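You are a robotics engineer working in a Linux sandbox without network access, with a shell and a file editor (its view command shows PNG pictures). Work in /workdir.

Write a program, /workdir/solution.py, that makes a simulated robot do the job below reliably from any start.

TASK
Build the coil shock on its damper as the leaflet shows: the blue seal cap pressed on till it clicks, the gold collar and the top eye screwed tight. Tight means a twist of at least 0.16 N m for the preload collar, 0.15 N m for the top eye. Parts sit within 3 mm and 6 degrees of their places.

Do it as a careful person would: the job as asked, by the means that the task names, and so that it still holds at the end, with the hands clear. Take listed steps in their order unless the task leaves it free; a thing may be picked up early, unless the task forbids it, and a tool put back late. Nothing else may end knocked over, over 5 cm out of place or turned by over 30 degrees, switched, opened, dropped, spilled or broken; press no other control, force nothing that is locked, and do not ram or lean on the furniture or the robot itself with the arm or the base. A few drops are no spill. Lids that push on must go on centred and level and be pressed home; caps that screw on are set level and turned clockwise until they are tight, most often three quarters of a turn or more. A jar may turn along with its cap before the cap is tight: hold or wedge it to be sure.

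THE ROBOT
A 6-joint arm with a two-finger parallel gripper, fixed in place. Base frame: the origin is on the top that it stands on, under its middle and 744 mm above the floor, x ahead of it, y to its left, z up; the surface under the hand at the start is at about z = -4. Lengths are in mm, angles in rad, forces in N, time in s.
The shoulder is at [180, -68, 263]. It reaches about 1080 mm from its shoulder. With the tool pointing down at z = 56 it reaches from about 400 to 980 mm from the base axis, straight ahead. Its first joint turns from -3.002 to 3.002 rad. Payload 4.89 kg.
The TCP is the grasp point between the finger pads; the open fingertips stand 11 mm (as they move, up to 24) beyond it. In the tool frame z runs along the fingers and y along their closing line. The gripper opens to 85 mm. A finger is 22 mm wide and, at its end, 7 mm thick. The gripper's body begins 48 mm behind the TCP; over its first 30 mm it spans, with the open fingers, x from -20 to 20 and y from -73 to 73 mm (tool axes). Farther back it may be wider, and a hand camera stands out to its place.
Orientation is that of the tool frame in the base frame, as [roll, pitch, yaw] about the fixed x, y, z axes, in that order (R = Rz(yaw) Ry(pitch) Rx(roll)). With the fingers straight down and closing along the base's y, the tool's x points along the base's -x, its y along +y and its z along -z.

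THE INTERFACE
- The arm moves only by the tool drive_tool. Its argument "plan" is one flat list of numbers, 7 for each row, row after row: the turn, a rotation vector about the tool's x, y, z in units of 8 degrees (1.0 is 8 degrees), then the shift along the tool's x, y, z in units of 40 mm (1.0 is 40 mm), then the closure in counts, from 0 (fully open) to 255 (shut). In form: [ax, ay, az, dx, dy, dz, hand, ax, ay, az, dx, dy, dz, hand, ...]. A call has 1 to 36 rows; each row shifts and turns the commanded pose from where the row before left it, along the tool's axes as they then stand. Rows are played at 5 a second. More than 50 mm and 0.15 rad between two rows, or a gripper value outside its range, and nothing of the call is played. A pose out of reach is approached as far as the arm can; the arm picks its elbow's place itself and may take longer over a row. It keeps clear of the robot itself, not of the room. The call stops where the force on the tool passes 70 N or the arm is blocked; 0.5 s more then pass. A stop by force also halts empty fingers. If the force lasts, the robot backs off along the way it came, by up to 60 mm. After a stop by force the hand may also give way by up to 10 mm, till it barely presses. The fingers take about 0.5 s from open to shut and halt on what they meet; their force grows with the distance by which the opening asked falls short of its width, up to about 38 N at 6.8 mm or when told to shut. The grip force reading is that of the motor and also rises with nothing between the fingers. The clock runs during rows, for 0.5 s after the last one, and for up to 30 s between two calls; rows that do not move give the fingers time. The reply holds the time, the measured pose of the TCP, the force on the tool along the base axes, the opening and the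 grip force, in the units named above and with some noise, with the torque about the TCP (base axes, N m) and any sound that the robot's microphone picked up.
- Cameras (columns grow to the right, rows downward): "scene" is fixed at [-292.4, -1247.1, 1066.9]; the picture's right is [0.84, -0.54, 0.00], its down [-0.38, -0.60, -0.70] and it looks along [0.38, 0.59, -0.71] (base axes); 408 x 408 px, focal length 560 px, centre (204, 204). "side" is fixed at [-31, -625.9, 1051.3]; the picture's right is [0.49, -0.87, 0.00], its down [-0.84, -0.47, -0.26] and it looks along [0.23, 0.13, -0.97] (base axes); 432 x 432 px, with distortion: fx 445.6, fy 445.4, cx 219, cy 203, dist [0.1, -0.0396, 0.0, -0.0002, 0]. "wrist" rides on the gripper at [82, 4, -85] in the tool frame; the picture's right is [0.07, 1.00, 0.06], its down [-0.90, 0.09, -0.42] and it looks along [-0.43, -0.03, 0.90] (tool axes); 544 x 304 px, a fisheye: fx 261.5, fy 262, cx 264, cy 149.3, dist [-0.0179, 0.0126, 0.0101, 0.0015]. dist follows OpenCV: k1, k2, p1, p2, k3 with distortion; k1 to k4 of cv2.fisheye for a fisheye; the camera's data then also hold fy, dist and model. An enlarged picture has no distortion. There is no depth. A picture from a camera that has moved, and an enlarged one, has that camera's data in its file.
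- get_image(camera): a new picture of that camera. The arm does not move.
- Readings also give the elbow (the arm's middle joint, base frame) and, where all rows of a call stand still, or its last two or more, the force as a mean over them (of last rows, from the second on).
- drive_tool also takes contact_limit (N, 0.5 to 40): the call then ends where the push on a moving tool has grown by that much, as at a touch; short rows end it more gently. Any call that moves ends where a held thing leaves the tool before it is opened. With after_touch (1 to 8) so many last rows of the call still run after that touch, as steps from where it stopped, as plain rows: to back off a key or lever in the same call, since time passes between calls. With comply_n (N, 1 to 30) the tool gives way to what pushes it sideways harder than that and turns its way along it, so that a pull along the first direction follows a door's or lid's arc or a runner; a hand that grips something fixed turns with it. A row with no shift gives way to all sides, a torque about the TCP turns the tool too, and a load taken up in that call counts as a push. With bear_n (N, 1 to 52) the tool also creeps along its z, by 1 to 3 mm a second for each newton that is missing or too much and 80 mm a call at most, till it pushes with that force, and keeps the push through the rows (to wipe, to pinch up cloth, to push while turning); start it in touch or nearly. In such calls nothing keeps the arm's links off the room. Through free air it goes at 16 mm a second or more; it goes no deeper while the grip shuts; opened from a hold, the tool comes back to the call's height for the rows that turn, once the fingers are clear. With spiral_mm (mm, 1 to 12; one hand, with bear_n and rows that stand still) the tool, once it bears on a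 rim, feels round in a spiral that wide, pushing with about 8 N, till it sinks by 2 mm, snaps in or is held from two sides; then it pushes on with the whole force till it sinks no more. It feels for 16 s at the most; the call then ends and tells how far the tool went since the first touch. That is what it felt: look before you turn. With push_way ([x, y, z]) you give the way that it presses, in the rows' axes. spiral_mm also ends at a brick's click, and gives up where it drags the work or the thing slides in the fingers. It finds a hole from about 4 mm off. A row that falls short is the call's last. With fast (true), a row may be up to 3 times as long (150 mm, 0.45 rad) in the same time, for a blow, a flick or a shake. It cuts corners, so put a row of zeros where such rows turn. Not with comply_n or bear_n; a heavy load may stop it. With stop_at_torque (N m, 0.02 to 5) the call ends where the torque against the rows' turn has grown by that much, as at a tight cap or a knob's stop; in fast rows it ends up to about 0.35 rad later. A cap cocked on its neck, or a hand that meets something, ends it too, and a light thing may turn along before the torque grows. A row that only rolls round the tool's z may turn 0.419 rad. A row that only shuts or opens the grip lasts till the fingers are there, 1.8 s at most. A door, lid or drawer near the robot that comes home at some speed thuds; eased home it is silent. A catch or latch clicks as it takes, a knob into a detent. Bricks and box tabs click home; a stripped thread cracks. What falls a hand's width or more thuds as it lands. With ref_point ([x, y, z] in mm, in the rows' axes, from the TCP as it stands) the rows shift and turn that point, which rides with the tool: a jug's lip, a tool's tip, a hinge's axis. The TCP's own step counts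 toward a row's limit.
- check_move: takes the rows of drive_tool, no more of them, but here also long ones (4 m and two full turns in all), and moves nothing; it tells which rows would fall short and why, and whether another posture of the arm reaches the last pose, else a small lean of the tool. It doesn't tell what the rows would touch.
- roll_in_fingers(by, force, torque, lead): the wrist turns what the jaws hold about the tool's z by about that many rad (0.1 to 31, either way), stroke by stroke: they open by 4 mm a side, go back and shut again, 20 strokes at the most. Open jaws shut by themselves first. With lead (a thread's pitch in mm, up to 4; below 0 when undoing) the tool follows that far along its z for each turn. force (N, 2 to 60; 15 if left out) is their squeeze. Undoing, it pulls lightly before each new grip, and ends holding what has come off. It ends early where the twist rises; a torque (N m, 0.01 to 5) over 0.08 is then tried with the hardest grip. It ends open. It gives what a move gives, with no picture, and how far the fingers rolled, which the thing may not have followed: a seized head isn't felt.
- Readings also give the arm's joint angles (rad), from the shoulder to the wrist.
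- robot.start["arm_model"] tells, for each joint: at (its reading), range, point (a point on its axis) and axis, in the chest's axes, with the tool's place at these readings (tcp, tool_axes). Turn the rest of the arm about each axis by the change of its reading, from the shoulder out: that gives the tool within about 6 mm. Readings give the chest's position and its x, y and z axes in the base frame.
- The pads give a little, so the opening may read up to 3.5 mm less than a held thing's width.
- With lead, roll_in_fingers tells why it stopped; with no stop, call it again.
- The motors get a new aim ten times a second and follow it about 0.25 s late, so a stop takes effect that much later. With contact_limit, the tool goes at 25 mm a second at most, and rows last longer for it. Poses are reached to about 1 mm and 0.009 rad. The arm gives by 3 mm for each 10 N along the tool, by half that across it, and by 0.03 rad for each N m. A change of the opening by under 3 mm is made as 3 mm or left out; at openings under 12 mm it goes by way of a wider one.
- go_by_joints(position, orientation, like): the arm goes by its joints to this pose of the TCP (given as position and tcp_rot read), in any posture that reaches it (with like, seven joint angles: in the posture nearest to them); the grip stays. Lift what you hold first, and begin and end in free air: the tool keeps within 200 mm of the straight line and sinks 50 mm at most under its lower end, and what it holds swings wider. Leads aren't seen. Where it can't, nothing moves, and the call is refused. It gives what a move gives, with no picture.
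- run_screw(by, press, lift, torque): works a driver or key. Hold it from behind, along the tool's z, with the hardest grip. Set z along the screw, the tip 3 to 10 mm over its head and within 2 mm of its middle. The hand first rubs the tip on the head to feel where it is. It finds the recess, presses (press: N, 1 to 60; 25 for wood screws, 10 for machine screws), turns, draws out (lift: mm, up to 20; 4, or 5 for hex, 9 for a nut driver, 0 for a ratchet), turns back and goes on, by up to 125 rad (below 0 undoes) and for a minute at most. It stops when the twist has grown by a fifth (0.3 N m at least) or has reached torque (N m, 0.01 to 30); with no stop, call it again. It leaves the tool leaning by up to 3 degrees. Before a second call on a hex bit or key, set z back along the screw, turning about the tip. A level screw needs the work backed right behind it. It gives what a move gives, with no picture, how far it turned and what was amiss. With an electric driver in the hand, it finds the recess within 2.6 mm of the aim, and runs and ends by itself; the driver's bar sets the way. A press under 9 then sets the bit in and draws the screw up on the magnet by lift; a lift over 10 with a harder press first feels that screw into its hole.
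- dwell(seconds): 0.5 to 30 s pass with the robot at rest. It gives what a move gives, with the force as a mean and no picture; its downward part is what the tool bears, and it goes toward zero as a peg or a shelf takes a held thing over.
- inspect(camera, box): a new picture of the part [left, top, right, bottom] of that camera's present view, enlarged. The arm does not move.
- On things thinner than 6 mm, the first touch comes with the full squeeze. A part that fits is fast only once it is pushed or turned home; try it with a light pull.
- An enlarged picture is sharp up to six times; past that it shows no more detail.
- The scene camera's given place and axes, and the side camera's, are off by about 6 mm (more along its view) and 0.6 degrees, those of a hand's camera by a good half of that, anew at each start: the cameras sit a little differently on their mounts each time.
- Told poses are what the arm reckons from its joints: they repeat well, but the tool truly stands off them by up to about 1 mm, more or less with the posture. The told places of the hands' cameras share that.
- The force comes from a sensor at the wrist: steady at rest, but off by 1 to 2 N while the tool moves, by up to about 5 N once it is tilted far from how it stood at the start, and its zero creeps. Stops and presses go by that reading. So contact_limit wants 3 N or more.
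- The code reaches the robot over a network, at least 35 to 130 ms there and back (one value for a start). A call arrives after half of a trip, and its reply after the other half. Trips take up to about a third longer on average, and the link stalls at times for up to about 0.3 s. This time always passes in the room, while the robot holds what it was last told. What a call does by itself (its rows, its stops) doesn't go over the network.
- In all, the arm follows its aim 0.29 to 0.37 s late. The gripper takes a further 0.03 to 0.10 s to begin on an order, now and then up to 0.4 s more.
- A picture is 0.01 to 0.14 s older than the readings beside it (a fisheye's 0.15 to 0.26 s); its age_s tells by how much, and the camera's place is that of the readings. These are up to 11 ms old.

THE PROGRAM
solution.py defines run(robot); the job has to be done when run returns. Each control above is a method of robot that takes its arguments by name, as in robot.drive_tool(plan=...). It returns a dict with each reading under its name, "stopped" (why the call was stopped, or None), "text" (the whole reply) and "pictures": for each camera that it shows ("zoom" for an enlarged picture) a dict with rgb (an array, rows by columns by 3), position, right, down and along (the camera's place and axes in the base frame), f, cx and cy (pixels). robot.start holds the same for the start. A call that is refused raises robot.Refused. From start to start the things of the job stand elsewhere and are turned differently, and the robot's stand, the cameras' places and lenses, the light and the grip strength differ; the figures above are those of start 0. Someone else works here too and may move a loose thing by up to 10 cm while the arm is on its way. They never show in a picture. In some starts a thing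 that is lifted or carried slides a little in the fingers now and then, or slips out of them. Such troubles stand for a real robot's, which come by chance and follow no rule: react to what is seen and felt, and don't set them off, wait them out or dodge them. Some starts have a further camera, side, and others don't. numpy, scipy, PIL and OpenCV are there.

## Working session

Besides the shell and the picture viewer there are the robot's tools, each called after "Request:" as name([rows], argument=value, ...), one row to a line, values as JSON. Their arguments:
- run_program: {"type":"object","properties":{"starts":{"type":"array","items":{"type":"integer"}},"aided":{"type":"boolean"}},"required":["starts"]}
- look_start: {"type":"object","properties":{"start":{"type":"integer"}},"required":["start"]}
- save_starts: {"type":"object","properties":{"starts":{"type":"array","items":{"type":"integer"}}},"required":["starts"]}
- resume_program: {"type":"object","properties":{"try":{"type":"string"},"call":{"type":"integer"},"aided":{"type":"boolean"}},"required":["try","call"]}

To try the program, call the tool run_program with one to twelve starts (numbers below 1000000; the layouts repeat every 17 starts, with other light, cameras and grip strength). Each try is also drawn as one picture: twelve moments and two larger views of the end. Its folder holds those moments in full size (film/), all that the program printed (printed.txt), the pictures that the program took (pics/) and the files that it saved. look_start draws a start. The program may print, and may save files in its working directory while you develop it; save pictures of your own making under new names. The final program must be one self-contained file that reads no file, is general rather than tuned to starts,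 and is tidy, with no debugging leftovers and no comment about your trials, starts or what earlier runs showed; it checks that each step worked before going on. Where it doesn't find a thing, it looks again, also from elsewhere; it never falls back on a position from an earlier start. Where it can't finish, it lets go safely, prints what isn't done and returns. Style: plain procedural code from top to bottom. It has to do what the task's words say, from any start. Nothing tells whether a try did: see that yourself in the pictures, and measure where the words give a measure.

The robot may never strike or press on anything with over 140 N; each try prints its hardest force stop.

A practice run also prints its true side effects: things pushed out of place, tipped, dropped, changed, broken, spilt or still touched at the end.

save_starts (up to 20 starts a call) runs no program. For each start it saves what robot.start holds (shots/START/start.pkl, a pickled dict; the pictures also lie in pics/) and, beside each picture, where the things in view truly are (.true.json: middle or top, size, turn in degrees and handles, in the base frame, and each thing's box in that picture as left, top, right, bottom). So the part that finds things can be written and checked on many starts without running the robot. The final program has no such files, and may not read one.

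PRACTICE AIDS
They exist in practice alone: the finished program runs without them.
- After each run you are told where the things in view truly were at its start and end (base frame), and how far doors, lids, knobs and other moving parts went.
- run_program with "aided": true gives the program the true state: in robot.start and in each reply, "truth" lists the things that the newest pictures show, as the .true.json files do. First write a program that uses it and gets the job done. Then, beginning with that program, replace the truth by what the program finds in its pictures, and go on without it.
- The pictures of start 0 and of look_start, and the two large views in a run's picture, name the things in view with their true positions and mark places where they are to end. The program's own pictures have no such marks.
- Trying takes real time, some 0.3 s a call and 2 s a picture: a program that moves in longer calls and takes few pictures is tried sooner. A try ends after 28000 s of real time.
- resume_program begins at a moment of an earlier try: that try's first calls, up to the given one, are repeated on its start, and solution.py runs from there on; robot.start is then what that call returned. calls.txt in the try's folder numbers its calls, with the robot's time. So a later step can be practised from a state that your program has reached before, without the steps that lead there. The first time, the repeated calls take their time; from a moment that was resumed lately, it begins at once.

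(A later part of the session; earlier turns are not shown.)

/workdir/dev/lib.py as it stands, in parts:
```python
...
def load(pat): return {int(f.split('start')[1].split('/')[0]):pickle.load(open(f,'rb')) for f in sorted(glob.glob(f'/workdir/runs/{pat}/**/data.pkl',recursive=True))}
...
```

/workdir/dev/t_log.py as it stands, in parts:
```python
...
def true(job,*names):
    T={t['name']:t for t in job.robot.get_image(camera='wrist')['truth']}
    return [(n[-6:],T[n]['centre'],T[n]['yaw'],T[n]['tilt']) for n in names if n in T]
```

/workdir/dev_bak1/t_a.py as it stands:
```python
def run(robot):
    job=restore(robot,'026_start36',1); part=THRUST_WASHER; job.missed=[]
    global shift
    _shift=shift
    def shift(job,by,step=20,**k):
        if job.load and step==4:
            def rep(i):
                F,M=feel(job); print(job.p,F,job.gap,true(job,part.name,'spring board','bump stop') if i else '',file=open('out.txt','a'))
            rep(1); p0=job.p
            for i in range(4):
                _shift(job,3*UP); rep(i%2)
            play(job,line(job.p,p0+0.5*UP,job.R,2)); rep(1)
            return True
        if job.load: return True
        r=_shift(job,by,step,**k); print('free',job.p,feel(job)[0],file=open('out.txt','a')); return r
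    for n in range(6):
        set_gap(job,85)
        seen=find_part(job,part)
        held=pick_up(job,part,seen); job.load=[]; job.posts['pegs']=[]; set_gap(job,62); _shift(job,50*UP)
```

```bash
cd /workdir && cat dev/p5_measure.py dev/p5_z_search.py
```

```text
# ---------------------------------------------------------------- measuring from close by

def pad_shape(gap):
    """The straight edges of the finger pads that face the hand's camera, in the tool frame."""
    shape, tip = lathe(), tip_reach(gap)
    for s in (-1, 1):
        face, seam, back = s * (gap / 2 + np.array([0.14, 1.68, 6.77]))
        shape.lines += [[[x, y, tip - 35], [x, y, tip - 6]] for x, y in ((11, seam), (11, back), (-11, face))]
        shape.lines += [[[11, seam + s / 2, tip - 37.5], [11, back - s / 2, tip - 37.5]], [[-6, face, tip], [6, face, tip]]]
    return shape


def calibrate_camera(job):
    """Corrects the hand camera's told place by where it sees the open fingers; true if they were found."""
    shape, pics = pad_shape(job.gap), []
    for y, half in ((0, 75), (-44, 30), (44, 30)):
        pic = picture(job, job.p + job.R @ [5, y, tip_reach(job.gap) - 18], half)
        del pic["hand"]
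        pics.append(carried(pic, -job.R.T @ job.p, job.R.T))
    guesses = [(depth * unit(job.mount["position"]), np.eye(3)) for depth in range(-16, 17, 2)]
    rough = locate(pics[:1], shape, guesses, 1, 12, [3, 3, 3, 0.003, 0.003, 0.003, 0])
    found = fit(pics[1:], shape, rough.centre, rough.axes, 1, [2, 2, 2, 0.002, 0.002, 0.002, 0])
    if found.score > 0.6:
        job.mount = carried(job.mount, -found.axes.T @ found.centre, found.axes.T)
    return found.score > 0.6


def postures(part, usual):
    """Axes in which a loose part may rest: the usual ones, or those after a tumble."""
    def spins(count, span=2 * np.pi):
        return [turn(UP * span * k / count) for k in range(count)]
    over = turn([0, np.pi / 2, 0])
    if part is EYE:
        rests = [turn([0, 98 * DEG, 0]), turn([0, 111 * DEG, 0]), turn([0, 85 * DEG, 0]) @ turn(UP * np.pi / 2)]
        if not usual:
            rests = [np.eye(3), turn([0, 78 * DEG, 0]), *(over @ turn(UP * a * DEG) for a in (-60, -25, 25, 60))]
        return [spin @ rest for spin in spins(24) for rest in rests]
    if part is SPRING:
        return spins(12) if usual else [spin @ over @ roll for spin in spins(18, np.pi) for roll in spins(4)]
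    leaning = [np.eye(3)] + [spin @ turn([0, a * DEG, 0]) for a in (13, 26) for spin in spins(8)]
    if usual:
        return leaning[:1] if part is SLEEVE else leaning
    return [spin @ over for spin in spins(24)] + [axes @ over @ over for axes in leaning if not part.reversible]


def depth_below(job, part, axes):
    """How far a part reaches below its origin."""
    rise = axes[2, 2]
    return job.scale * (part.radius * np.sqrt(max(0, 1 - rise ** 2)) - min(end * rise for end in part.ends))


def mark(job, part, centre, axes):
    """Notes where a loose part is, so that the hand keeps clear of it."""
    job.places[part.name] = centre
    points = centre + job.scale * np.outer(np.linspace(*part.ends, 4), axes[:, 2])
    radius = job.scale * part.radius
    job.posts[part.name] = [[x, y, radius, z + radius * np.hypot(*axes[:2, 2])] for x, y, z in points]


def colour_match(job, part, pic, found, mask):
    """The share of a fitted part's image that lies on a mask, less that share of a strip round it."""
    size = job.scale * part.size
    behind = found.centre + size * unit(found.centre - pic["position"])
    places = behind + grid(np.zeros(3), 1.25 * size + 5, 1) @ camera_axes(pic).T
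    points, eye = ((v - found.centre) @ found.axes / job.scale for v in (places.reshape(-1, 3), pic["position"]))
    body = hidden(part.shape, points, eye).reshape(places.shape[:2])
    apart = cv2.distanceTransform(np.uint8(~body), cv2.DIST_L2, 3)
    hits = sample(pic, np.float32(mask), places)
    return hits[body].mean() - hits[(apart > 1.5) & (apart < 5)].mean() if body.any() else 0.0


def recognise(job, part, pic, near):
    """The best fit of a loose part close to the line of sight through `near`; its merit counts shape and colour."""
    mask = coloured(pic["rgb"], part.colour) & standing_out(job, pic)
    if sample(pic, np.float32(mask), grid(near, part.size + 8, 1)).mean() < 0.008:
        return SimpleNamespace(merit=0.0)
    ray, best = near - pic["position"], None
    for usual in (True, False):
        guesses = []
        for axes in postures(part, usual):
            for floor in (0, BOARD, 2 * BOARD) if axes[2, 2] > 0.99 else (BOARD / 2,):
                height = job.table + floor + depth_below(job, part, axes)
                guesses.append((near + ray * (height - near[2]) / ray[2], axes))
        found = locate([pic], part.shape, guesses, job.scale, 13 + part.ends[1] / 4, [3, 3, 3, 0.1, 0.1, 0.1, 0], keep=5)
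        if best is None or found.score > best.score + 0.05:
            best = found
        if best.score > 0.65:
            break
    if part.reversible and best.axes[2, 2] < 0:
        best.axes = best.axes @ np.diag([1, -1, -1])
    if best.axes[2, 2] > np.cos(6 * DEG):
        best.axes = turn(np.cross(best.axes[:, 2], UP)) @ best.axes
    match = colour_match(job, part, pic, best, mask)
    best.merit = best.score + 0.15 * match if match > 0.03 else 0.0
    return best


def on_damper(job, height):
    return job.damper + job.scale * height * UP


def stack_covers(job):
    return [(part.shape, on_damper(job, part.rest)) for part in job.done]


def mark_damper(job, foot):
    job.damper = foot
    radii_tops = [(76, 17), (5, ROD_TOP), (22, 52), (15, HEAD_TOP)]
    radii_tops += [(part.radius, part.rest + part.ends[1]) for part in job.done]
    posts = [[*foot[:2], job.scale * radius, foot[2] + job.scale * top] for radius, top in radii_tops]
    job.posts.update(stand=posts[:1], rod=posts[1:2], stack=posts[2:])


def sight_rod(job):
    """Corrects the damper's place by a picture of its rod; false if the rod is not there."""
    pic = picture(job, on_damper(job, ROD_TOP - 4), 22)
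    pic["covers"] = stack_covers(job)
    found = locate([pic], ROD_TIP, [(job.damper, np.eye(3))], job.scale, 6, [2, 2, 0, 0, 0, 0, 0])
    if found.score > 0.4:
        mark_damper(job, found.centre)
    return found.score > 0.4


def follow_damper(job):
    """Looks whether the stand has been moved, and notes its new place; true if it has."""
    near = find_stand(job, job.damper)[0]
    moved = near is not None and np.linalg.norm(near - job.damper) > 8
    if moved:
        mark_damper(job, near)
        if not job.load and look(job, on_damper(job, ROD_TOP), 30, 190, 48 * DEG, skip=["stack", "rod"]):
            sight_rod(job)
    return moved


def sight_held(job, part, held):
    """The held part's centre and axes in the tool frame, corrected by a picture."""
    pic = picture(job, job.p + job.R @ held.centre, job.scale * part.size + 8)
    pic = {**carried(pic, -job.R.T @ job.p, job.R.T), "hand": (np.zeros(3), np.eye(3), job.gap)}
    found = locate([pic], part.shape, [(held.centre, held.axes)], job.scale, 3, [1, 1, 1, 0, 0, 0, 0])
    for swings, reach in (((-5, 0, 5), 3), ((0, -9, 9, -18, 18, -30, 30), 12)):
        spins = (0, -0.35, 0.35) if part is SPRING else (0,)
        guesses = [(held.centre, turn([0, a * DEG, 0]) @ held.axes @ turn(UP * b)) for a in swings for b in spins]
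        shifted = locate([pic], part.shape, guesses, job.scale, reach, [1, 1, 1, 0.02, 0.05, 0.02, 0])
        if shifted.score > found.score + 0.04:
            found = shifted
        if found.score > 0.55:
            break
    if found.score < 0.3:
        return held
    if found.axes[:, 2] @ held.axes[:, 2] < np.cos((25 if found.score > 0.55 else 10) * DEG):
        raise Stuck(f"the {part.name} has turned in the fingers")
    # One view tells little about depth and about a flat part's tilt: small changes in them are not believed.
    camera = job.mount["position"]
    depth, expected = (np.linalg.norm(pose.centre - camera) for pose in (found, held))
    if abs(depth - expected) < 5:
        found.centre = camera + (found.centre - camera) * expected / depth
    back = np.cross(found.axes[:, 2], held.axes[:, 2])
    if np.linalg.norm(back) < np.clip(1 / np.ptp(part.ends), DEG, 7 * DEG):
        found.axes = turn(back) @ found.axes
    return found


def fit_on_damper(job, part, pic, heights):
    """The fit of a part on the damper's axis, near one of the heights; None if it is not there."""
    pic["covers"] = [(DAMPER, job.damper)] + stack_covers(job)
    spins = np.arange(12 if part in (SPRING, EYE) else 1) * np.pi / (12 if part is EYE else 6)
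    guesses = [(on_damper(job, height), turn(spin * UP)) for height in heights for spin in spins]
    found = locate([pic], part.shape, guesses, job.scale, 0, [0.1, 0.1, 2, 0.002, 0.002, 0.1, 0])
    found.height = (found.centre - job.damper)[2] / job.scale
    return found if found.score > 0.45 else None


def sight_collar(job, height):
    """The height of the collar between the open fingers; corrects the damper's place too, as the stand may creep."""
    pic = picture(job, on_damper(job, 100), 40)
    pic["covers"] = [(COLLAR.shape, on_damper(job, height))]
    damper = locate([pic], DAMPER, [(job.damper, np.eye(3))], job.scale, 5, [2, 2, 0, 0, 0, 0, 0])
    if damper.score > 0.45:
        mark_damper(job, damper.centre)
    seen = fit_on_damper(job, COLLAR, pic, height + np.arange(-2, 2.1))
    return seen.height if seen else height


def sight_on_damper(job, part, again=True):
    """Looks from the side for a part on or just above its seat; None if it is not there."""
    pics, centre = [], on_damper(job, part.rest + 3)
    for _ in range(3):
        pic = look(job, centre, job.scale * part.size + 16, 190, 48 * DEG, pics, ["stack", "rod"])
        found = pic and fit_on_damper(job, part, pic, part.rest + np.arange(-1, 12))
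        if found or not pic:
            return found
        pics.append(pic)
    return sight_on_damper(job, part, False) if again and follow_damper(job) else None


# ---------------------------------------------------------------- finding the loose parts

def share_map(pics, masks, places):
    """For each place, the share of the pictures that show it in which it falls on the mask."""
    total = np.zeros(places.shape[:2] + (2,))
    for pic, mask in zip(pics, masks):
        p, R, gap = pic["hand"]
        tips = project(pic, p + np.array([[13, y, tip_reach(gap) + 3] for y in (-50, 50)]) @ R.T)
        layers = np.float32(np.dstack([mask, np.ones_like(mask)]))
        layers[max(int(tips[:, 1].min()), 0):] = 0
        rays = pic["position"] - places
        seen = from_plate(places + rays * (PLATE_HIGH[2] - places[..., 2:]) / rays[..., 2:]) > 15
        total += sample(pic, layers, places) * seen[..., None]
    return total[..., 0] / np.maximum(total[..., 1], 1)


def not_bare(job, pic):
    """Which pixels show something other than the table or a board."""
    return standing_out(job, pic) | coloured(pic["rgb"], GREEN) | coloured(pic["rgb"], BLACK)


def likely_places(job, part, pics):
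    """Places where wide pictures show something of a part's colour and size, the likeliest first."""
    places = grid(on_damper(job, max(part.ends[1], 16)), 620, 3)
    own = share_map(pics, [coloured(pic["rgb"], part.colour) & standing_out(job, pic) for pic in pics], places)
    taken = share_map(pics, [not_bare(job, pic) for pic in pics], places)
    r = np.linalg.norm(grid(np.zeros(3), 60, 3)[1:, 1:], axis=2) / job.scale
    outer, bore = (16 if part is EYE else part.radius), (14 if part in (COLLAR, THRUST_WASHER, SEAT) else 0)
    body = (r >= bore) & (r < outer)
    margin = (r < bore - 3) | (r > part.size + 3) & (r < part.size + 10)
    score = cv2.filter2D(own, -1, body / body.sum()) - cv2.filter2D(own + taken, -1, margin / margin.sum()) / 2
    peaks = (score == cv2.dilate(score, np.ones((13, 13)))) & (score > 0.05)
    return places[peaks][np.argsort(-score[peaks])]


def mark_clutter(job, pics):
    """Notes what else lies on the table, so that the hand keeps above it."""
    places = grid(on_damper(job, 30), 720, 6)
    taken = cv2.blur(share_map(pics, [not_bare(job, pic) for pic in pics], places), (7, 7))[::5, ::5] > 0.35
    job.posts["clutter"] = [[x, y, 25, job.table + 70] for x, y, _ in places[::5, ::5][taken]
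                            if clearance(job, np.array([[x, y, job.table, 0]]), ["unseen"]) > 50]


def examine(job, part, near):
    """Looks closely at a place, from more sides while in doubt, and notes which loose part lies there.

    Gives the fit, with its picture, if that is the part wanted.
    """
    loose, pics = PARTS[len(job.done):], []
    merits = np.zeros(len(loose))
    known = job.places.get(part.name)
    for view in (1, 2, 3):
        pic = look(job, near, job.scale * part.size + 22, 190 + part.ends[1], 28 * DEG, pics, [part.name])
        if pic is None:
            return None
        pics.append(pic)
        winner, found = part, recognise(job, part, pic, near)
        if not (found.merit > 0.68 and known is not None and np.linalg.norm(found.centre - known) < 8):
            fits = [found if other is part else recognise(job, other, pic, near) for other in loose]
            merits += [other.merit for other in fits]
            winner, found = loose[merits.argmax()], fits[merits.argmax()]
            if found.merit < 0.55:
                return None
            near = found.centre
            if found.merit < (0.8 if view == 1 else 0.68) or (merits > merits.max() - 0.08).sum() > 1 and view < 3:
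                continue
        mark(job, winner, found.centre, found.axes)
        found.picture = pic
        return found if winner is part else None
    return None


def search(job, part, pics):
    """Examines the likeliest free places that wide pictures show for a part, till it is found."""
    free = [place for place in likely_places(job, part, pics)
            if clearance(job, np.array([[*place[:2], job.table, 0]]), SOFT) > 0]
    for place in free[:5]:
        found = examine(job, part, place)
        if found:
            return found
    return None


def wide_pictures(job, centre, alongs, acrosses):
    """Pictures of the table in rows that run along the leaflet's foot."""
    rise(job, 150)
    across = np.r_[job.leaflet[1], 0]
    places = [centre * [1, 1, 0] + (job.table + 15) * UP + a * np.cross(UP, across) + b * across
              for i, a in enumerate(alongs) for b in acrosses[::(-1) ** i]]
    return [pic for pic in (look(job, place, 175, 400, 12 * DEG) for place in places) if pic]


def survey(job):
    """Finds all parts, the tall ones first, and what else is in the hand's way."""
    pics = []
    for area in AREAS:
        pics += wide_pictures(job, job.damper, *area)
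        for part in (SPRING, SLEEVE, CAP, RETAINER, BUMP_WASHER, SEAT, THRUST_WASHER, COLLAR, RING, EYE, BUMP_STOP):
            if SPRING.name in job.places and SLEEVE.name in job.places:
                job.posts["unseen"] = [[0, 0, 2000, job.table + 55]]
            if part.name not in job.places:
                search(job, part, pics)
        if len(job.places) == len(PARTS):
            break
    mark_clutter(job, pics)
    del job.posts["unseen"]


def find_part(job, part):
    """A fresh fit of a part: where it was last, else round there, else anywhere on the table."""
    near = job.places.get(part.name)
    found = near is not None and examine(job, part, near)
    for centre, area in [(near, ((-60, 60), (0,)))] * (near is not None) + [(job.damper, area) for area in AREAS]:
        if not found:
            job.places.pop(part.name, None)
            job.posts.pop(part.name, None)
            found = search(job, part, wide_pictures(job, centre, *area))
    if not found:
        raise Stuck(f"the {part.name} was not found")
    return found
```

```bash
cd /workdir && cat dev/p6_pick.py dev/p7_build.py
```

```text
# ---------------------------------------------------------------- picking up

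def pad_point(down, gap, depth):
    """The point midway across the pads, in the tool frame, that is `depth` above their lowest corner."""
    lean = np.arctan2(abs(down[0]), down[2]) + 1e-6
    sin, cos = np.sin(lean), np.cos(lean)
    ahead = (min(depth * cos / sin, (22 - depth * sin) / cos) - min(depth * sin / cos, 14)) / 2
    x = -11 + depth * sin + ahead * cos
    return np.array([x if down[0] <= 0 else -x, 0, tip_reach(gap) - depth * cos + ahead * sin])


def grip_pose(job, part, found, spin, lean):
    """Tool pose and width for taking a loose part, with the hand spun and leaned against its axis."""
    R = found.axes @ hand_axes(spin, lean)
    width = 2 * job.scale * part.hold[0]
    target = found.centre + job.scale * part.hold[1] * found.axes[:, 2]
    if abs(found.axes[2, 2]) > 0.7:
        down = -np.sign(found.axes[2, 2]) * found.axes[:, 2]
        under = -1.5 if part is SEAT else part.ends[0]
        free = job.scale * (part.hold[1] - under)
        if part is not SEAT:
            free = max(free, target[2] - job.table - BOARD - 2 - width * abs(R[2, 1]) / 2)
    else:
        down = -UP
        free = job.scale * part.radius
        if part is EYE and abs(np.sin(spin)) < 0.5:
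            free = job.scale * 7.1
        elif part is EYE:
            width = job.scale * EYE_WIDTH
    depth = np.clip(free - 0.8, 1.8, 4.0 if part.ends[1] < 2 else 6.0 if part.ends[1] < 6 else 11.0)
    return target - R @ pad_point(down @ R, width, depth), R, width


def lowest_fingertip(p, R, gap):
    return min((p + R @ [x, y, tip_reach(gap)])[2] for x in (-11, 11) for y in (-gap / 2 - 7, gap / 2 + 7))


def grip_choices(job, part, found, skip):
    """Ways to take a loose part that leave room for the hand, best first, as (end, spin, lean)."""
    upright = found.axes[2, 2] > 0.7
    ends = [np.eye(3)] + [np.diag([1, -1, -1])] * (part.reversible and not upright)
    choices = []
    for end in ends:
        seen = SimpleNamespace(centre=found.centre, axes=found.axes @ end)
        level_spin = np.arctan2(seen.axes[2, 1], seen.axes[2, 0])
        spins = np.arange(4) * np.pi / 2 if part is EYE else level_spin + np.arange(24) * np.pi / 12
        leans = part.leans if upright or part is EYE else np.array([57, 65, 50, 75, 85]) * DEG
        for (rank, lean), spin in product(enumerate(leans), spins):
            p, R, width = grip_pose(job, part, seen, spin, lean)
            if R[2, 2] > -0.3 or abs(R[2, 1]) > 0.4 or lowest_fingertip(p, R, width) < job.table - 1.5:
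                continue
            space = min(room(job, p + lift * UP, R, gap, [part.name, *skip])
                        for lift, gap in ((0, width), (0, width + OPEN_BY), (HOVER, width + OPEN_BY)))
            if space > 1.5:
                cost = 0.6 * rank + 12 / min(space, 15) + 0.4 * abs(to_polar(job, p, R)[3]) + 12 * abs(R[2, 1])
                choices.append((cost + sum(3 * (R[:, 1] @ way) ** 4 for way in job.missed), end, spin, lean))
    return [choice[1:] for choice in sorted(choices, key=lambda choice: choice[0])]


def hover(job, part, found):
    """Brings the open hand over a loose part; gives the part's axes and the hand's spin and lean against them."""
    for skip in ([], SOFT):
        for end, spin, lean in grip_choices(job, part, found, skip):
            p, R, _ = grip_pose(job, part, SimpleNamespace(centre=found.centre, axes=found.axes @ end), spin, lean)
            if go_to(job, p + HOVER * UP, R, [(p - 3 * UP, R)]):
                return found.axes @ end, spin, lean
    raise Stuck(f"there is no room to take the {part.name}")


def lower_end(job, part, held):
    return held.centre + job.scale * part.ends[0] * held.axes[:, 2]


def set_load(job, part, held):
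    points = held.centre + job.scale * np.outer(np.linspace(*part.ends, 3), held.axes[:, 2])
    job.load = [[*point, job.scale * part.radius] for point in points]


def weigh(job):
    """Lifts by two short steps; gives the mean downward pull on the tool."""
    pull = 0.0
    for step in (3.5, 2):
        shift(job, step * UP, 2)
        pull -= feel(job)[0][2] / 2
    return pull


def rock_loose(job, part, held):
    """Levers a held part off its peg by rocking it over each side of its foot, and leaves it just above the peg."""
    p, R = job.taken_at
    play(job, line(job.p, p + UP, R, 1.5))
    for side in (1, -1):
        pivot = job.p + job.R @ (lower_end(job, part, held) + [0, side * 0.75 * job.scale * part.radius, 0])
        rolls = [turn(side * a * DEG * np.cross(UP, R[:, 1])) for a in np.linspace(1.5, 10.5, 7)]
        play(job, [(pivot + roll @ (job.p - pivot), roll @ job.R) for roll in rolls])
    play(job, line(job.p, p + 4 * UP, R, 1))


def pick_up(job, part, seen):
    """Takes a loose part; gives its centre and axes in the tool frame."""
    axes, spin, lean = hover(job, part, seen)
    pic = picture(job, seen.centre, job.scale * part.size + 10)
    near = locate([pic], part.shape, [(seen.centre, axes)], job.scale, 5, [2, 2, 2, 0, 0, 0, 0])
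    if near.score < 0.3 or np.linalg.norm(near.centre - seen.centre) > 8:
        job.missed.append(job.R[:, 1])
        raise Stuck(f"the {part.name} is not where it was")
    sway = 0.05 if axes[2, 2] < 0.999 else 0
    both = fit([seen.picture, pic], part.shape, near.centre, axes, job.scale, [2, 2, 2, sway, sway, sway, 0])
    found = fit([pic], part.shape, both.centre, both.axes, job.scale, [2, 2, 0, 0, 0, 0, 0], blur=6)
    p, R, width = grip_pose(job, part, found, spin, lean)

    job.missed.append(R[:, 1])
    set_gap(job, width + OPEN_BY)
    trim(job, np.zeros(3), p + HOVER * UP, R)
    if not shift(job, (6 - HOVER) * UP, 5, contact_limit=6):
        raise Stuck(f"the fingers met something above the {part.name}")
    empty = -feel(job)[0][2] / 2
    trim(job, np.zeros(3), p + 4 * UP, R)
    empty -= feel(job)[0][2] / 2
    if not any(shift(job, (p[2] - job.p[2]) * UP, 1, contact_limit=4) or job.p[2] < p[2] + 2 for _ in range(2)):
        raise Stuck(f"the fingers met something beside the {part.name}")
    set_gap(job, width - part.squeeze)
    if not width - 6 < job.gap < width + 3:
        raise Stuck(f"the fingers missed the {part.name}")
    job.missed.pop()

    held = SimpleNamespace(centre=(found.centre - job.p) @ job.R * [1, 0, 1], axes=job.R.T @ found.axes)
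    job.taken_at = job.p, job.R
    set_load(job, part, held)
    if part.ends[1] < 6 and found.centre[2] + job.scale * part.ends[0] > job.table + BOARD + 2.5:
        if weigh(job) - empty > 2.1:
            rock_loose(job, part, held)
            job.load = []
            raise Stuck(f"the {part.name} sat fast on its peg")
        job.posts["pegs"].append([*found.centre[:2], 0.8 * job.scale * part.radius, found.centre[2] + 2])
    del job.posts[part.name]
    shift(job, HOVER * UP, 10)
    return held


def set_down(job, poses):
    """Lowers the held part to the first of the tool poses that can be reached, and lets it go there."""
    for p, R in poses:
        if go_to(job, p + HOVER * UP, R, [(p, R)]):
            if shift(job, (15 - HOVER) * UP, 4, contact_limit=4):
                shift(job, -14 * UP, 1, contact_limit=3)
            job.load = []
            set_gap(job, job.gap + OPEN_BY)
            return shift(job, HOVER * UP)
    raise Stuck("there is no way to set the part down")


def turn_over(job, part, seen):
    """Takes a part that lies upside down with the hand leaning back, and sets it down leaning ahead, so it tips."""
    tubes = [(bore, high, low, -z1, -z0) for bore, low, high, z0, z1 in part.shape.pieces[0][0]]
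    _, radius, _, z0, z1 = max(tubes, key=lambda tube: tube[1])
    inverted = SimpleNamespace(**{**vars(part), "shape": lathe(*tubes), "hold": (radius - 0.4, (z0 + z1) / 2),
                                  "leans": np.array([-42, -36, -30]) * DEG})
    seen.axes = seen.axes @ np.diag([1, -1, -1])
    held = pick_up(job, inverted, seen)
    place = seen.centre + job.scale * (part.radius - 3) * UP
    axes = [hand_axes(inward(job, place) + heading * DEG, lean * DEG)
            for lean in (78, 72, 66, 60) for heading in sorted(range(-150, 151, 30), key=abs)]
    poses = [(place - R @ held.centre, R) for R in axes]
    set_down(job, [pose for pose in poses if room(job, *pose, job.gap + OPEN_BY, ["pegs"]) > 2])


# ---------------------------------------------------------------- building

def upright(held, heading):
    """Tool axes that hold a part's axis upright."""
    axis = held.axes[:, 2]
    R = hand_axes(heading, np.arctan2(axis[0], -axis[2]))
    return turn(np.cross(R @ axis, UP)) @ R


def hand_heading(job):
    return np.arctan2(job.R[0, 1], -job.R[1, 1])


def headings_from(job, first):
    """Headings toward the damper, beginning at an angle in degrees from the one toward the arm's base."""
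    return inward(job, job.damper) + np.array(sorted(range(-120, 121, 15), key=lambda a: abs(a - first))) * DEG


def height_of(job, point):
    """Nominal height on the damper of a point of the tool frame."""
    return (job.p + job.R @ point - job.damper)[2] / job.scale


def off_axis(job, point):
    """Distance from the damper's axis of a point of the tool frame."""
    return np.linalg.norm((job.p + job.R @ point - job.damper)[:2])


def carry_to_rod(job, part, held, side):
    """Brings a held part upright to just short of the rod's tip, where the camera sees the tip past it."""
    radius, length = job.scale * part.radius, job.scale * np.ptp(part.ends)
    for heading in headings_from(job, side):
        R = upright(held, heading)
        end = on_damper(job, part.rest) - R @ held.centre
        job.load = []
        free = room(job, end, R, job.gap + OPEN_BY, ["stack", "rod"]) > 8
        set_load(job, part, held)
        camera = R @ (job.mount["position"] - held.centre)
        shadow = (radius - camera @ level(heading)) * (length + 25) / (camera[2] - job.scale * part.ends[1])
        beside = on_damper(job, ROD_TOP) + 14 * UP - (radius + max(18, 7 + shadow)) * level(heading)
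        if free and go_to(job, beside - R @ lower_end(job, part, held), R, [(end, R)]):
            return
    raise Stuck(f"there is no way to the damper with the {part.name}")


def sink(job, point, height, step, limit=3):
    """Lowers a point of the tool frame to a nominal height; false if the tool touched something first."""
    drop = (height_of(job, point) - height) * job.scale
    return drop < 0 or shift(job, -drop * UP, step, contact_limit=limit)


def bear_down(job, force, rows, **options):
    play(job, [(job.p, job.R)] * rows, bear_n=force, push_way=(-UP @ job.R).tolist(), **options)


def lower_onto_rod(job, part, held):
    """Threads a held part onto the rod and lowers it over each ledge; true if it has got to its seat or thread."""
    R, end = upright(held, hand_heading(job)), lower_end(job, part, held)
    seat = part.rest + part.ends[0] + part.proud
    trim(job, end, on_damper(job, ROD_TOP + 8), R)
    for ledge in (*part.ledges, seat + 2):
        if height_of(job, end) > ledge + 2 and sink(job, end, ledge + 4, 4, 5):
            trim(job, end, on_damper(job, ledge + 2.5), R)
        for spiral in (0, 2, 3, None):
            if sink(job, end, ledge - 4 - part.proud / 2, 0.6) or height_of(job, end) < seat + 4.5:
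                break
            if spiral is None or part is EYE:
                return False
            if spiral:
                bear_down(job, 2 * spiral, 2, spiral_mm=spiral)
            if off_axis(job, end) > 4.5:
                return False
    return True


def let_go(job):
    """Opens the fingers and draws the hand back from the damper."""
    job.load = []
    set_gap(job, job.gap + OPEN_BY)
    shift(job, 10 * UP - 70 * job.R[:, 2])


def swing(job, angle, pitch=0.0):
    """Poses that turn the hand round the damper's axis by an angle, or by as much of it as there is room for."""
    poses = []
    for a in np.linspace(0, angle, int(abs(angle) / (0.088 if angle < 0 else 0.12)) + 2)[1:]:
        spin = turn(a * UP)
        pose = job.damper + spin @ (job.p - job.damper) + pitch * a / (2 * np.pi) * UP, spin @ job.R
        if room(job, *pose, job.gap, ["stack", "rod"]) < 6:
            break
        poses.append(pose)
    while poses and shortfall(job, poses):
        del poses[-2:]
    return poses


def twist(job, angle, pitch, limit):
    """Turns the gripped part clockwise; false if the torque grew by a limit on the way.

    The torque reading of a leaning hand drifts as it goes round, so that turns in short stretches.
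    """
    poses = swing(job, -angle, pitch)
    rows = 36 if job.R[2, 2] < -0.99 else 6
    return all(play(job, poses[i:i + rows], stop_at_torque=limit) for i in range(0, len(poses), rows))


def put_on(job, part, held):
    """Puts a held part on the damper. One with a thread is started on it; the eye has to stand a light pull."""
    for side in (75, 45, 90, 60) if part.pitch else (0, 45, -45, 15):
        carry_to_rod(job, part, held, side)
        held = sight_held(job, part, held)
        if not sight_rod(job):
            follow_damper(job)
            continue
        if lower_onto_rod(job, part, held):
            if part.pitch:
                twist(job, 1.2 * np.pi, 2 * part.pitch, 0.5)
            if part is not EYE or not shift(job, 5 * UP, 0.3, contact_limit=4):
                return let_go(job)
        depth = (ROD_TOP + 15 - height_of(job, lower_end(job, part, held))) * job.scale
        if not shift(job, depth * UP, 2, contact_limit=6):
            return let_go(job)
    raise Stuck(f"the {part.name} does not go onto the damper")


def reach_in(job, point, height, lean, headings):
    """Brings a point of the tool frame onto the damper's axis, with a finger either side of it."""
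    for heading in headings:
        R = hand_axes(heading, lean)
        p = on_damper(job, height) - R @ point
        if room(job, p, R, job.gap, ["stack", "rod"]) > 8 and go_to(job, p + 10 * UP - 80 * R[:, 2], R, [(p, R)]):
            if not shift(job, p - job.p, 5, contact_limit=6):
                raise Stuck("the fingers met something at the damper")
            return trim(job, point, on_damper(job, height), R)
    raise Stuck("there is no room for the hand at the damper")


def press_home(job, part, forces):
    """Presses on top of a part with a fingertip each side of the rod; true if it clicked."""
    gap = job.scale * 2 * part.shape.pieces[0][0][-1][0] + 3
    corner, top = np.array([-11, 0, tip_reach(gap)]), part.rest + part.ends[1]
    set_gap(job, gap + 16)
    reach_in(job, corner, top + 12, 40 * DEG, headings_from(job, 0))
    set_gap(job, gap)
    sink(job, corner, top - 3, 1)
    for force in forces:
        bear_down(job, force, 4)
        if job.reply.get("heard"):
            break
    clicked = bool(job.reply.get("heard"))
    shift(job, 20 * UP, 5)
    let_go(job)
    return clicked


def twist_felt(job):
    """The torque on the hand round the damper's axis, in N m."""
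    force, torque = feel(job)
    return (torque + np.cross(job.p - job.damper, force) / 1000)[2]


def wring(job, part, width):
    """Grips and turns by small steps till the part resists, then opens; gives the twist that it withstood.

    That is told by the torque that goes as the fingers open, as the reading is steady only at rest.
    """
    opening, zero = job.gap, twist_felt(job)
    set_gap(job, width - 10)
    for step in range(20):
        play(job, swing(job, -1.5 * DEG))
        loaded = twist_felt(job)
        if loaded - zero > part.tight + 0.06 or step > 2 and loaded - zero < 0.08:
            break
    set_gap(job, opening)
    return loaded - twist_felt(job)


def screw_tight(job, part, seen):
    """Screws a part that sits on its thread down till it is tight: the collar from the side, the eye from above."""
    width, lean = 2 * job.scale * part.hold[0], part.leans[0]
    opening, height = width + OPEN_BY, seen.height
    headings, stroke = headings_from(job, 75), 1.3 * np.pi
    if part is EYE:
        across, first = np.arctan2(seen.axes[1, 1], seen.axes[0, 1]), inward(job, job.damper) - 40 * DEG
        headings, stroke = [first + (across - first) % np.pi], np.pi
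        width, lean = job.scale * EYE_WIDTH, 0
    point = pad_point(-UP @ hand_axes(0, lean), width, 6.5)
    set_gap(job, opening)
    reach_in(job, point, height, lean, headings)
    for count in range(40):
        if part is COLLAR:
            play(job, swing(job, stroke))
            height = sight_collar(job, height)
        trim(job, point, on_damper(job, height), hand_axes(hand_heading(job), lean))
        set_gap(job, width - 10)
        if not width - 6 < job.gap < width + 5:
            raise Stuck(f"the fingers missed the {part.name} on the damper")
        begun = hand_heading(job)
        resists = not twist(job, stroke, part.pitch, part.tight - 0.03)
        set_gap(job, opening)
        if resists and (height < part.rest + 3 or count > 8):
            if all(wring(job, part, width) > part.tight for _ in range(2)):
                return let_go(job)
        turned = (begun - hand_heading(job) + 0.1) % (2 * np.pi) - 0.1
        height = max(part.rest, height - part.pitch * turned / (2 * np.pi))
        if part is EYE and wrap(hand_heading(job) - first) < 0:
            play(job, swing(job, stroke))
    raise Stuck(f"the {part.name} does not get tight")


def fasten(job, part, seen):
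    """Screws or presses home a part that is on the damper, where it needs that, and checks where it sits."""
    if part.pitch:
        screw_tight(job, part, seen)
        seen = sight_on_damper(job, part)
    elif part is CAP:
        if not press_home(job, part, (12, 20, 28, 36, 44, 52)):
            raise Stuck("the seal cap did not click")
        seen = sight_on_damper(job, part)
    if not seen or seen.height > part.rest + 2.5:
        raise Stuck(f"the {part.name} is not on its seat")


def at_damper(job):
    return off_axis(job, np.zeros(3)) < 35


def free_hand(job, part, trouble):
    """Leaves the hand empty and in the open after a step has failed."""
    if isinstance(trouble, Dropped):
        job.places[part.name] = job.p * [1, 1, 0] + (job.table + 15) * UP
    elif job.load and not (at_damper(job) and height_of(job, job.load[0][:3]) < ROD_TOP - 3):
        return set_down(job, [job.taken_at])
    job.load = []
    if at_damper(job):
        let_go(job)
    elif job.reply["grasp_force"] > 3:
        set_gap(job, job.gap + OPEN_BY)
    shift(job, HOVER * UP)


def install(job, part):
    """Fetches a part, puts it on and fastens it, and starts over where a step fails."""
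    job.missed, maybe_on = [], False
    for _ in range(10):
        try:
            set_gap(job, 85)
            seen = maybe_on and sight_on_damper(job, part)
            if not seen:
                loose = find_part(job, part)
                if loose.axes[2, 2] < -0.7 and part is not EYE:
                    turn_over(job, part, loose)
                    continue
                put_on(job, part, pick_up(job, part, loose))
                maybe_on = True
                set_gap(job, 85)
                seen = sight_on_damper(job, part)
            if not seen:
                raise Stuck(f"the {part.name} is not on the damper")
            fasten(job, part, seen)
            job.done.append(part)
            return mark_damper(job, job.damper)
        except (Stuck, job.robot.Refused) as trouble:
            print(f"{part.name}: {trouble}")
            maybe_on = maybe_on or at_damper(job)
            free_hand(job, part, trouble)
    raise Stuck(f"the {part.name} could not be fitted")


def run(robot):
    job = SimpleNamespace(robot=robot, arm=read_arm(robot.start), closure=0.0, load=[], done=[],
                          table=-4.0, scale=1.1, leaflet=None, places={}, posts={"pegs": []})
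    note(job, robot.start)
    job.mount = job.told_mount = carried(robot.start["pictures"]["wrist"], -job.R.T @ job.p, job.R.T)
    try:
        find_damper(job)
        survey(job)
        for part in PARTS:
            install(job, part)
        print("The coil shock is built.")
    except (Stuck, robot.Refused) as trouble:
        print(f"Stopped: {trouble}. Not done: {', '.join(part.name for part in PARTS[len(job.done):])}.")
    rise(job, 300)
```

```bash
cd /workdir && cat dev/t_log.py dev/ed.py dev/mont.py; cat dev/t_a.py | head -40
```

```text
# ======== dev only: logging
import pickle, time, sys
np.set_printoptions(precision=1,suppress=True,linewidth=200)
NPIC=[0]; JOB=[None]; NCALL=[0]; DEPTH=[0]; T0=time.time()
def log(*a):
    print(f"{JOB[0].reply['t'] if JOB[0] else 0:6.0f} #{NCALL[0]:<4d}"+' '*DEPTH[0],*a,file=open('log.txt','a'))
def show(x):
    if isinstance(x,SimpleNamespace):
        if hasattr(x,'name'): return x.name
        if hasattr(x,'robot'): return ''
        o=[]
        if hasattr(x,'centre'): o.append(f"{x.centre} ax{np.round(x.axes[:,2],2).tolist()}")
        o+=[f'{k}={getattr(x,k):.2f}' for k in('score','merit','height') if hasattr(x,k)]
        if hasattr(x,'n'): o.append(f'f{x.n:03d}')
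        return '<'+' '.join(o)+'>'
    if isinstance(x,dict): return 'pic'
    if isinstance(x,(list,tuple)): return '['+' '.join(show(v) for v in x[:3])+']'
    if isinstance(x,(float,np.floating)): return f'{x:.2f}'
    if isinstance(x,np.ndarray) and x.size>4: return '..'
    return str(x)
def dump(pic,shape,f,tag):
    img=pic['rgb'][...,::-1].copy()
    for u,v in project(pic,seen_outline(pic,shape,f.centre,f.axes,f.scale)[0]): cv2.circle(img,(int(np.clip(u,-9,999)*16),int(np.clip(v,-9,999)*16)),18,(0,255,0),-1,cv2.LINE_AA,4)
    NPIC[0]+=1; f.n=NPIC[0]; cv2.imwrite(f'f{NPIC[0]:03d}.jpg',img)
_locate=locate
def locate(pics,shape,*a,**k):
    f=_locate(pics,shape,*a,**k); tag=sys._getframe(1).f_code.co_name
    if tag!='recognise' or f.score>0.6: dump(pics[0],shape,f,tag)
    if tag!='recognise': log('fit',tag,show(f))
    return f
TRUE={}
_note=note
def note(job,reply):
    JOB[0]=job; r=_note(job,reply)
    if reply.get('heard') or reply.get('stopped'): log('!',reply.get('heard') or '',str(reply.get('stopped'))[:90],job.p,reply['force'],job.gap)
    return r
def wrapf(name,after=None,enter=False):
    fn=globals()[name]
    def g(*a,**k):
        if enter: log(name,*map(show,a),'{')
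        DEPTH[0]+=1
        try: r=fn(*a,**k)
        finally: DEPTH[0]-=1
        log(*(['}',name] if enter else [name,*map(show,a)]),'->',show(r),after(*a,**k) if after else ''); return r
    globals()[name]=g
def truth_of(job,part,*a,**k):
    t=TRUE.get(part.name); return f"TRUE {t['centre']} yaw {t['yaw']} tilt {t['tilt']}" if t else ''
def hd(job,*a,**k): q=to_polar(job,job.p,job.R); return f'head {q[3]/DEG:.0f} lean {q[5]/DEG:.0f} gap {job.gap}'
for n in ('find_stand','calibrate_camera','find_leaflet','measure_damper','twist_felt','sight_collar','mark','set_down','weigh','rock_loose','turn_over','follow_damper'): wrapf(n)
for n in ('hover','twist','carry_to_rod','reach_in'): wrapf(n,hd)
for n in ('examine','sight_on_damper'): wrapf(n,truth_of,True)
for n in ('wring','press_home','screw_tight','sight_held','pick_up','search','free_hand'): wrapf(n,hd,True)
wrapf('sight_rod',lambda job,*a:job.damper)
wrapf('sink',lambda job,point,*a,**k:f'{(job.p+job.R@point-job.damper)[:2]} z {height_of(job,point):.1f}')
wrapf('bear_down',lambda job,*a,**k:f"{k} {job.p} {job.reply['force']} "+str({k:v for k,v in job.reply.items() if 'spiral' in k or 'touch' in k or 'felt' in k}))
wrapf('lower_onto_rod',lambda job,part,held:f'landed {height_of(job,held.centre)-part.rest-part.proud:.1f} F {job.reply["force"]}',True)
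wrapf('find_damper',lambda job:f'{job.damper} scale {job.scale:.4f} h {job.scale*185:.1f} '+str(TRUE.get('shock damper')))
_recognise=recognise
def recognise(job,part,pic,near):
    f=_recognise(job,part,pic,near)
    if f.merit>0.55: log('is',part.name,show(f))
    return f
_install=install
def install(job,part):
    pickle.dump({k:v for k,v in vars(job).items() if k!='robot'},open(f'job_{len(job.done)}.pkl','wb'))
    log('=== INSTALL',len(job.done),part.name,f'real {time.time()-T0:.0f} cpu {time.process_time():.0f}'); _install(job,part)
class Counted:
    def __init__(s,r): s.r=r; s.start=r.start; s.Refused=r.Refused
    def __getattr__(s,n):
        def f(**k):
            NCALL[0]+=1; r=getattr(s.r,n)(**k)
            if 'pictures' in r and r['pictures']: TRUE.update({t['name']:t for t in r.get('truth') or []})
            return r
        return f
_run=run
def run(robot):
    _run(Counted(robot)); print(f"t {JOB[0].reply['t']} calls {NCALL[0]} real {time.time()-T0:.0f} cpu {time.process_time():.0f}")
def restore(robot,run,k):
    job=SimpleNamespace(robot=Counted(robot),**pickle.load(open(f'/workdir/runs/{run}/job_{k}.pkl','rb'))); job.done=PARTS[:k]; feel(job); return job
def true(job,*names):
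    T={t['name']:t for t in job.robot.get_image(camera='wrist')['truth']}
    return [(n[-6:],T[n]['centre'],T[n]['yaw'],T[n]['tilt']) for n in names if n in T]
def sub(f,a,b,n=1):
    s=open(f'/workdir/dev/{f}.py').read(); assert s.count(a)>=1,(f,a); assert n==0 or s.count(a)==n,(f,a,s.count(a)); open(f'/workdir/dev/{f}.py','w').write(s.replace(a,b))
def func(f,name,text):
    s=open(f'/workdir/dev/{f}.py').read(); i=s.index(f'def {name}('); j=s.find('\n\n\n',i); j=len(s.rstrip('\n')) if j<0 else j
    open(f'/workdir/dev/{f}.py','w').write(s[:i]+text.strip('\n')+s[j:])
import sys, cv2, numpy as np, os
# usage: mont.py cols size files...
cols=int(sys.argv[1]); size=int(sys.argv[2]); fs=sys.argv[3:]
ims=[]
for f in fs:
    i=cv2.imread(f); s=size/i.shape[1]; i=cv2.resize(i,None,fx=s,fy=s,interpolation=cv2.INTER_AREA if s<1 else cv2.INTER_CUBIC)
    cv2.putText(i,os.path.basename(f)[:-4],(3,14),0,0.5,(0,255,255),1); ims.append(i)
rows=[]
for k in range(0,len(ims),cols):
    r=ims[k:k+cols]; h=max(i.shape[0] for i in r); o=np.zeros((h,size*cols,3),np.uint8)
    for j,i in enumerate(r): o[:i.shape[0],j*size:j*size+i.shape[1]]=i[:,:size]
    rows.append(o)
cv2.imwrite('/tmp/a.png',np.vstack(rows))
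def run(robot):
    job=restore(robot,'026_start41',8)
    for part in PARTS[8:]: install(job,part)
    seen=sight_on_damper(job,EYE)
    global TIGHT
    TIGHT=0.62
    screw_tight(job,EYE,seen)
```

```bash
cd /workdir && ls runs | tail -14; ls runs/032_start47 runs/032_start47/film; cat runs/032_start47/log.txt | cut -c1-250; tail -5 runs/032_start47/calls.txt | cut -c1-600
```

```text
030_start36
031_start41
032_start34
032_start37
032_start38
032_start39
032_start40
032_start42
032_start43
032_start44
032_start45
032_start47
032_start49
032_start50
runs/032_start47:
calls.txt
f001.jpg
f002.jpg
film
film.png
log.txt
pics
printed.txt
solution.py

runs/032_start47/film:
00_0s.png
01_0s.png
02_7s.png
03_7s.png
04_7s.png
05_7s.png
06_14s.png
07_14s.png
08_14s.png
09_14s.png
10_19s.png
11_19s.png
    10 #9     find_stand  [ 467.9 -308.    -4. ] -> [[ 463.9 -308.    -4. ] [pic pic pic]] 
    10 #9     find_leaflet  [pic pic pic] -> [[ 585.7 -159.4] [1.  0.2]] 
    14 #14      fit calibrate_camera <[3.  1.  2.5] ax[-0.0, -0.0, 1.0] score=0.96 f001>
    14 #14     calibrate_camera  -> True 
    14 #15     fit measure_damper <[ 461.2 -309.1  -12.1] ax[0.0, 0.0, 1.0] score=0.70 f002>
    17 #17     !  stopped in row 10: the arm was blocked; the commanded pose is now the measured one [ 553.1 -282.9  186.1] [-2.2, -3.3, 0.6] 85.0
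14 14.0 s inspect
15 14.4 s inspect
16 14.8 s check_move
17 17.3 s drive_tool
18 18.8 s drive_tool
```

View /workdir/runs/032_start47/film.png

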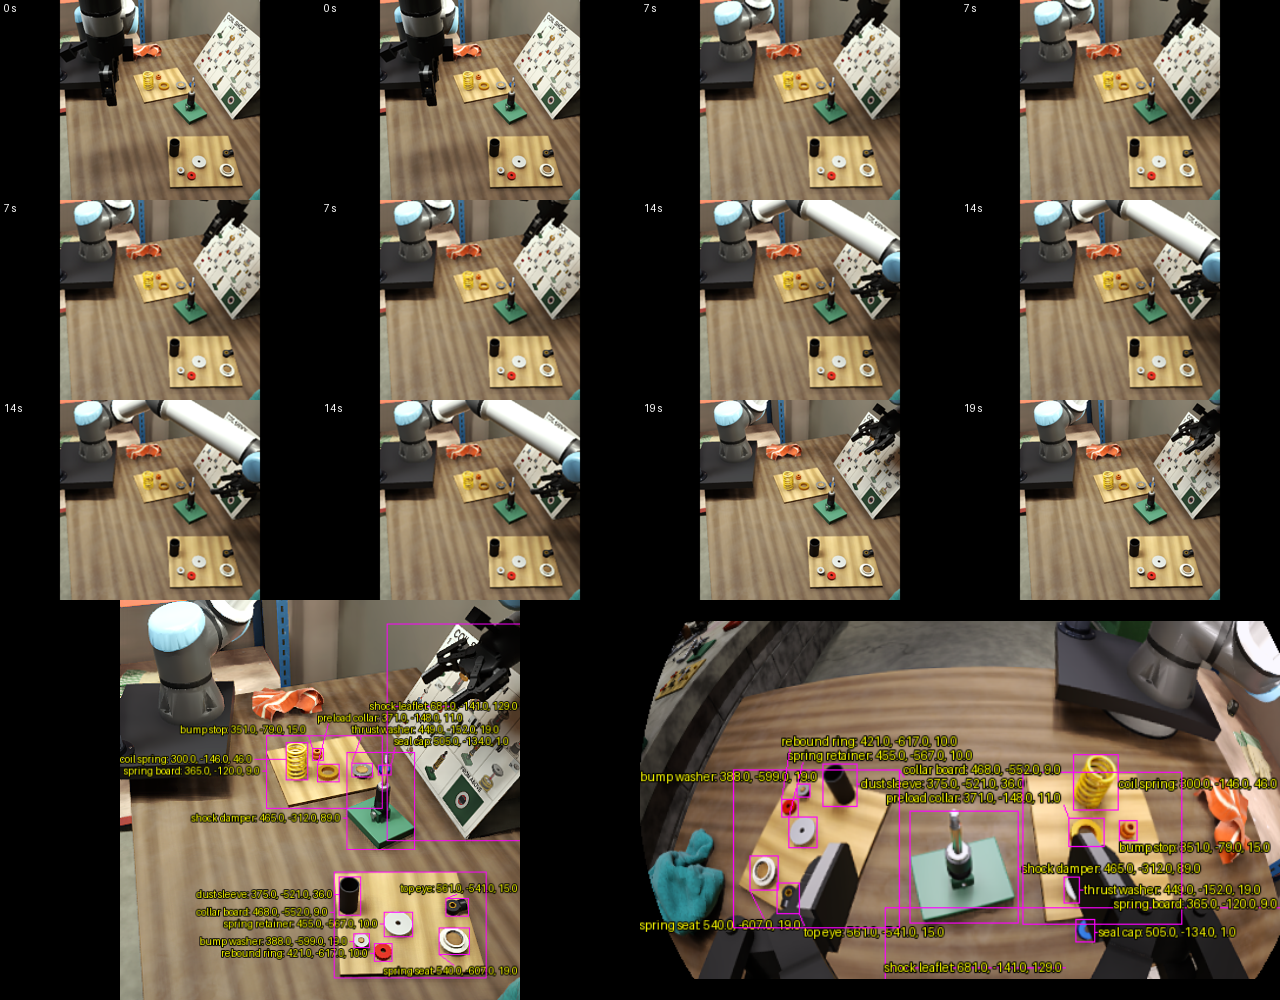

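```bash
cd /workdir && cat dev/lib.py | head -60; python3 - <<'E'
import json,glob
for s in (13,30,6,23):
    for f in glob.glob(f'shots/{s}/pics/*scene.true.json'):
        T=json.load(open(f))
        T=T if isinstance(T,list) else T.get('things',T)
        for t in T:
            if 'leaf' in t['name']: print(s,t)
E
grep -n "!" runs/032_start40/log.txt | grep -v "force on the tool changed\|torque grew" | cut -c1-220; grep "find_leaflet" runs/032_start*/log.txt | cut -c1-150
```

```text
import glob, pickle
for _f in sorted(glob.glob('/workdir/dev/p[0-9]*_*.py')): exec(compile(open(_f).read(),_f,'exec'))
np.set_printoptions(precision=2,suppress=True,linewidth=170)
def draw(pic,pts,img=None,col=(0,255,0),edges=False):
    img=pic['rgb'][...,::-1].copy() if img is None else img
    if edges:
        m=nearest_edges(pic).reshape(-1,2); img[m[:,1],m[:,0]]=(255,0,255)
    for u,v in project(pic,pts): cv2.circle(img,(int(round(u*16)),int(round(v*16))),22,col,-1,cv2.LINE_AA,4)
    return img
def sheet(ims,cols,size,labels=None,path='/tmp/a.png'):
    ims=[cv2.resize(i,(size,int(size*i.shape[0]/i.shape[1])),interpolation=cv2.INTER_AREA) for i in ims]
    for i,l in zip(ims,labels or []):
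        cv2.putText(i,l,(3,14),0,0.45,(0,0,0),3); cv2.putText(i,l,(3,14),0,0.45,(0,255,255),1)
    while len(ims)%cols: ims.append(np.zeros_like(ims[0]))
    cv2.imwrite(path,np.vstack([np.hstack(ims[k:k+cols]) for k in range(0,len(ims),cols)]))
def lathe(*tubes): return SimpleNamespace(pieces=[(tubes,np.zeros(3),np.eye(3))],coil=None,lines=[])

def load(pat): return {int(f.split('start')[1].split('/')[0]):pickle.load(open(f,'rb')) for f in sorted(glob.glob(f'/workdir/runs/{pat}/**/data.pkl',recursive=True))}
def icp(fn,x,sig,blurs):
    """fn(x, frozen) -> list of (pic, points, tangents)"""
    x=np.array(x,float); x0=x.copy(); sig=np.array(sig,float)
    for blur in blurs:
        V=fn(x); dV=[fn(x+1e-3*sig*e) for e in np.eye(len(x))]
        A=[np.eye(len(x))]; b=[(x0-x)/sig]; M=[]
        for i,(pic,P,Tn) in enumerate(V):
            px,n,sh=trace(pic,P,Tn); o=edge_offsets(pic,px,n); m=np.exp(-(o**2).sum(1)/2/blur**2)*sh; w=np.sqrt(m)/blur
            J=np.stack([((project(pic,d[i][1])-px)*n).sum(1)*1e3 for d in dV],1)
            A.append(J*w[:,None]); b.append((o*n).sum(1)*w); M.append(m[sh])
        x+=sig*np.linalg.lstsq(np.vstack(A),np.concatenate(b),rcond=None)[0]
    return x,np.concatenate(M).mean()
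6 {'name': 'shock leaflet', 'centre': [631.0, -331.0, 126.0], 'size': [420.0, 193.0, 265.0], 'yaw': -75.0, 'tilt': 0, 'foot_top_z': [-7.0, 258.0], 'box': [210, 41, 408, 253]}
128:   341 #195   !  stopped in row 2: the arm was blocked (forearm on something outside); the commanded pose i [ 346.4 -443.8  101.6] [-1.8, -3.2, -3.3] 62.8
227:   672 #438   ! thud stopped in row 9: the held thing left the tool; the commanded pose is now the measured one [ 403.9 -553.3  185.7] [-3.2, -0.1, -0.5] 23.2
272:   812 #527    !  stopped in row 2: it sank and bears again, or is held from two sides; the commanded pose i [ 351.3 -462.   102.2] [-2.9, 1.2, 1.5] 33.6
320:   913 #597    ! snap None [ 348.7 -455.8  134. ] [-5.6, 7.8, 27.8] 14.0
472:  1272 #831    !  stopped in row 2: it sank and bears again, or is held from two sides; the commanded pose i [ 346.1 -453.4  179.4] [-1.1, 1.1, 1.3] 48.0
488:  1310 #862   !  stopped in row 5: the held thing left the tool; the commanded pose is now the measured one [ 340.3 -622.3   81. ] [-0.9, 1.7, 0.0] 18.4
525:  1397 #921   !  stopped in row 33: the arm was blocked; the commanded pose is now the measured one [ 464.1 -434.8  205. ] [-5.2, -1.9, -1.9] 25.2
537:  1454 #952   !  stopped in row 34: the arm was blocked (hand on something outside); the commanded pose is  [ 461.8 -431.3  234.9] [-5.6, -2.0, -2.1] 25.2
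549:  1505 #979   !  stopped in row 35: the arm was blocked (hand on something outside); the commanded pose is  [ 458.8 -426.2  237.8] [-5.4, -2.5, -3.0] 25.2
561:  1553 #1003  !  stopped in row 35: the arm was blocked (hand on something outside); the commanded pose is  [ 460.1 -424.6  226. ] [-5.9, -2.8, -2.1] 25.2
runs/032_start34/log.txt:    12 #10    find_leaflet  [pic pic pic] -> [[ 474.6 -467. ] [ 1.  -0.2]] 
runs/032_start37/log.txt:     8 #9     find_leaflet  [pic pic pic] -> [[-65.6 478. ] [-1.  -0.2]] 
runs/032_start38/log.txt:    10 #9     find_leaflet  [pic pic pic] -> [[ 44.8 423.9] [-1.  -0.2]] 
runs/032_start39/log.txt:    11 #9     find_leaflet  [pic pic pic] -> [[ 435.  -483.7] [ 1.  -0.3]] 
runs/032_start40/log.txt:    11 #9     find_leaflet  [pic pic pic] -> [[ 539.8 -336.3] [1.  0.3]] 
runs/032_start42/log.txt:    11 #9     find_leaflet  [pic pic pic] -> [[ 493.  -447.8] [1. 0.]] 
runs/032_start43/log.txt:    12 #9     find_leaflet  [pic pic pic] -> [[ 442.8 -446.3] [1.  0.1]] 
runs/032_start44/log.txt:    11 #9     find_leaflet  [pic pic pic] -> [[ 524.  -268.1] [1. 0.]] 
runs/032_start45/log.txt:    11 #9     find_leaflet  [pic pic pic] -> [[ 608.5 -277.3] [1.  0.1]] 
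runs/032_start47/log.txt:    10 #9     find_leaflet  [pic pic pic] -> [[ 585.7 -159.4] [1.  0.2]] 
runs/032_start49/log.txt:    10 #9     find_leaflet  [pic pic pic] -> [[ 532.9 -249.2] [1. 0.]] 
runs/032_start50/log.txt:    12 #10    find_leaflet  [pic pic pic] -> [[ 428.9 -400.7] [ 1.  -0.1]] 
```

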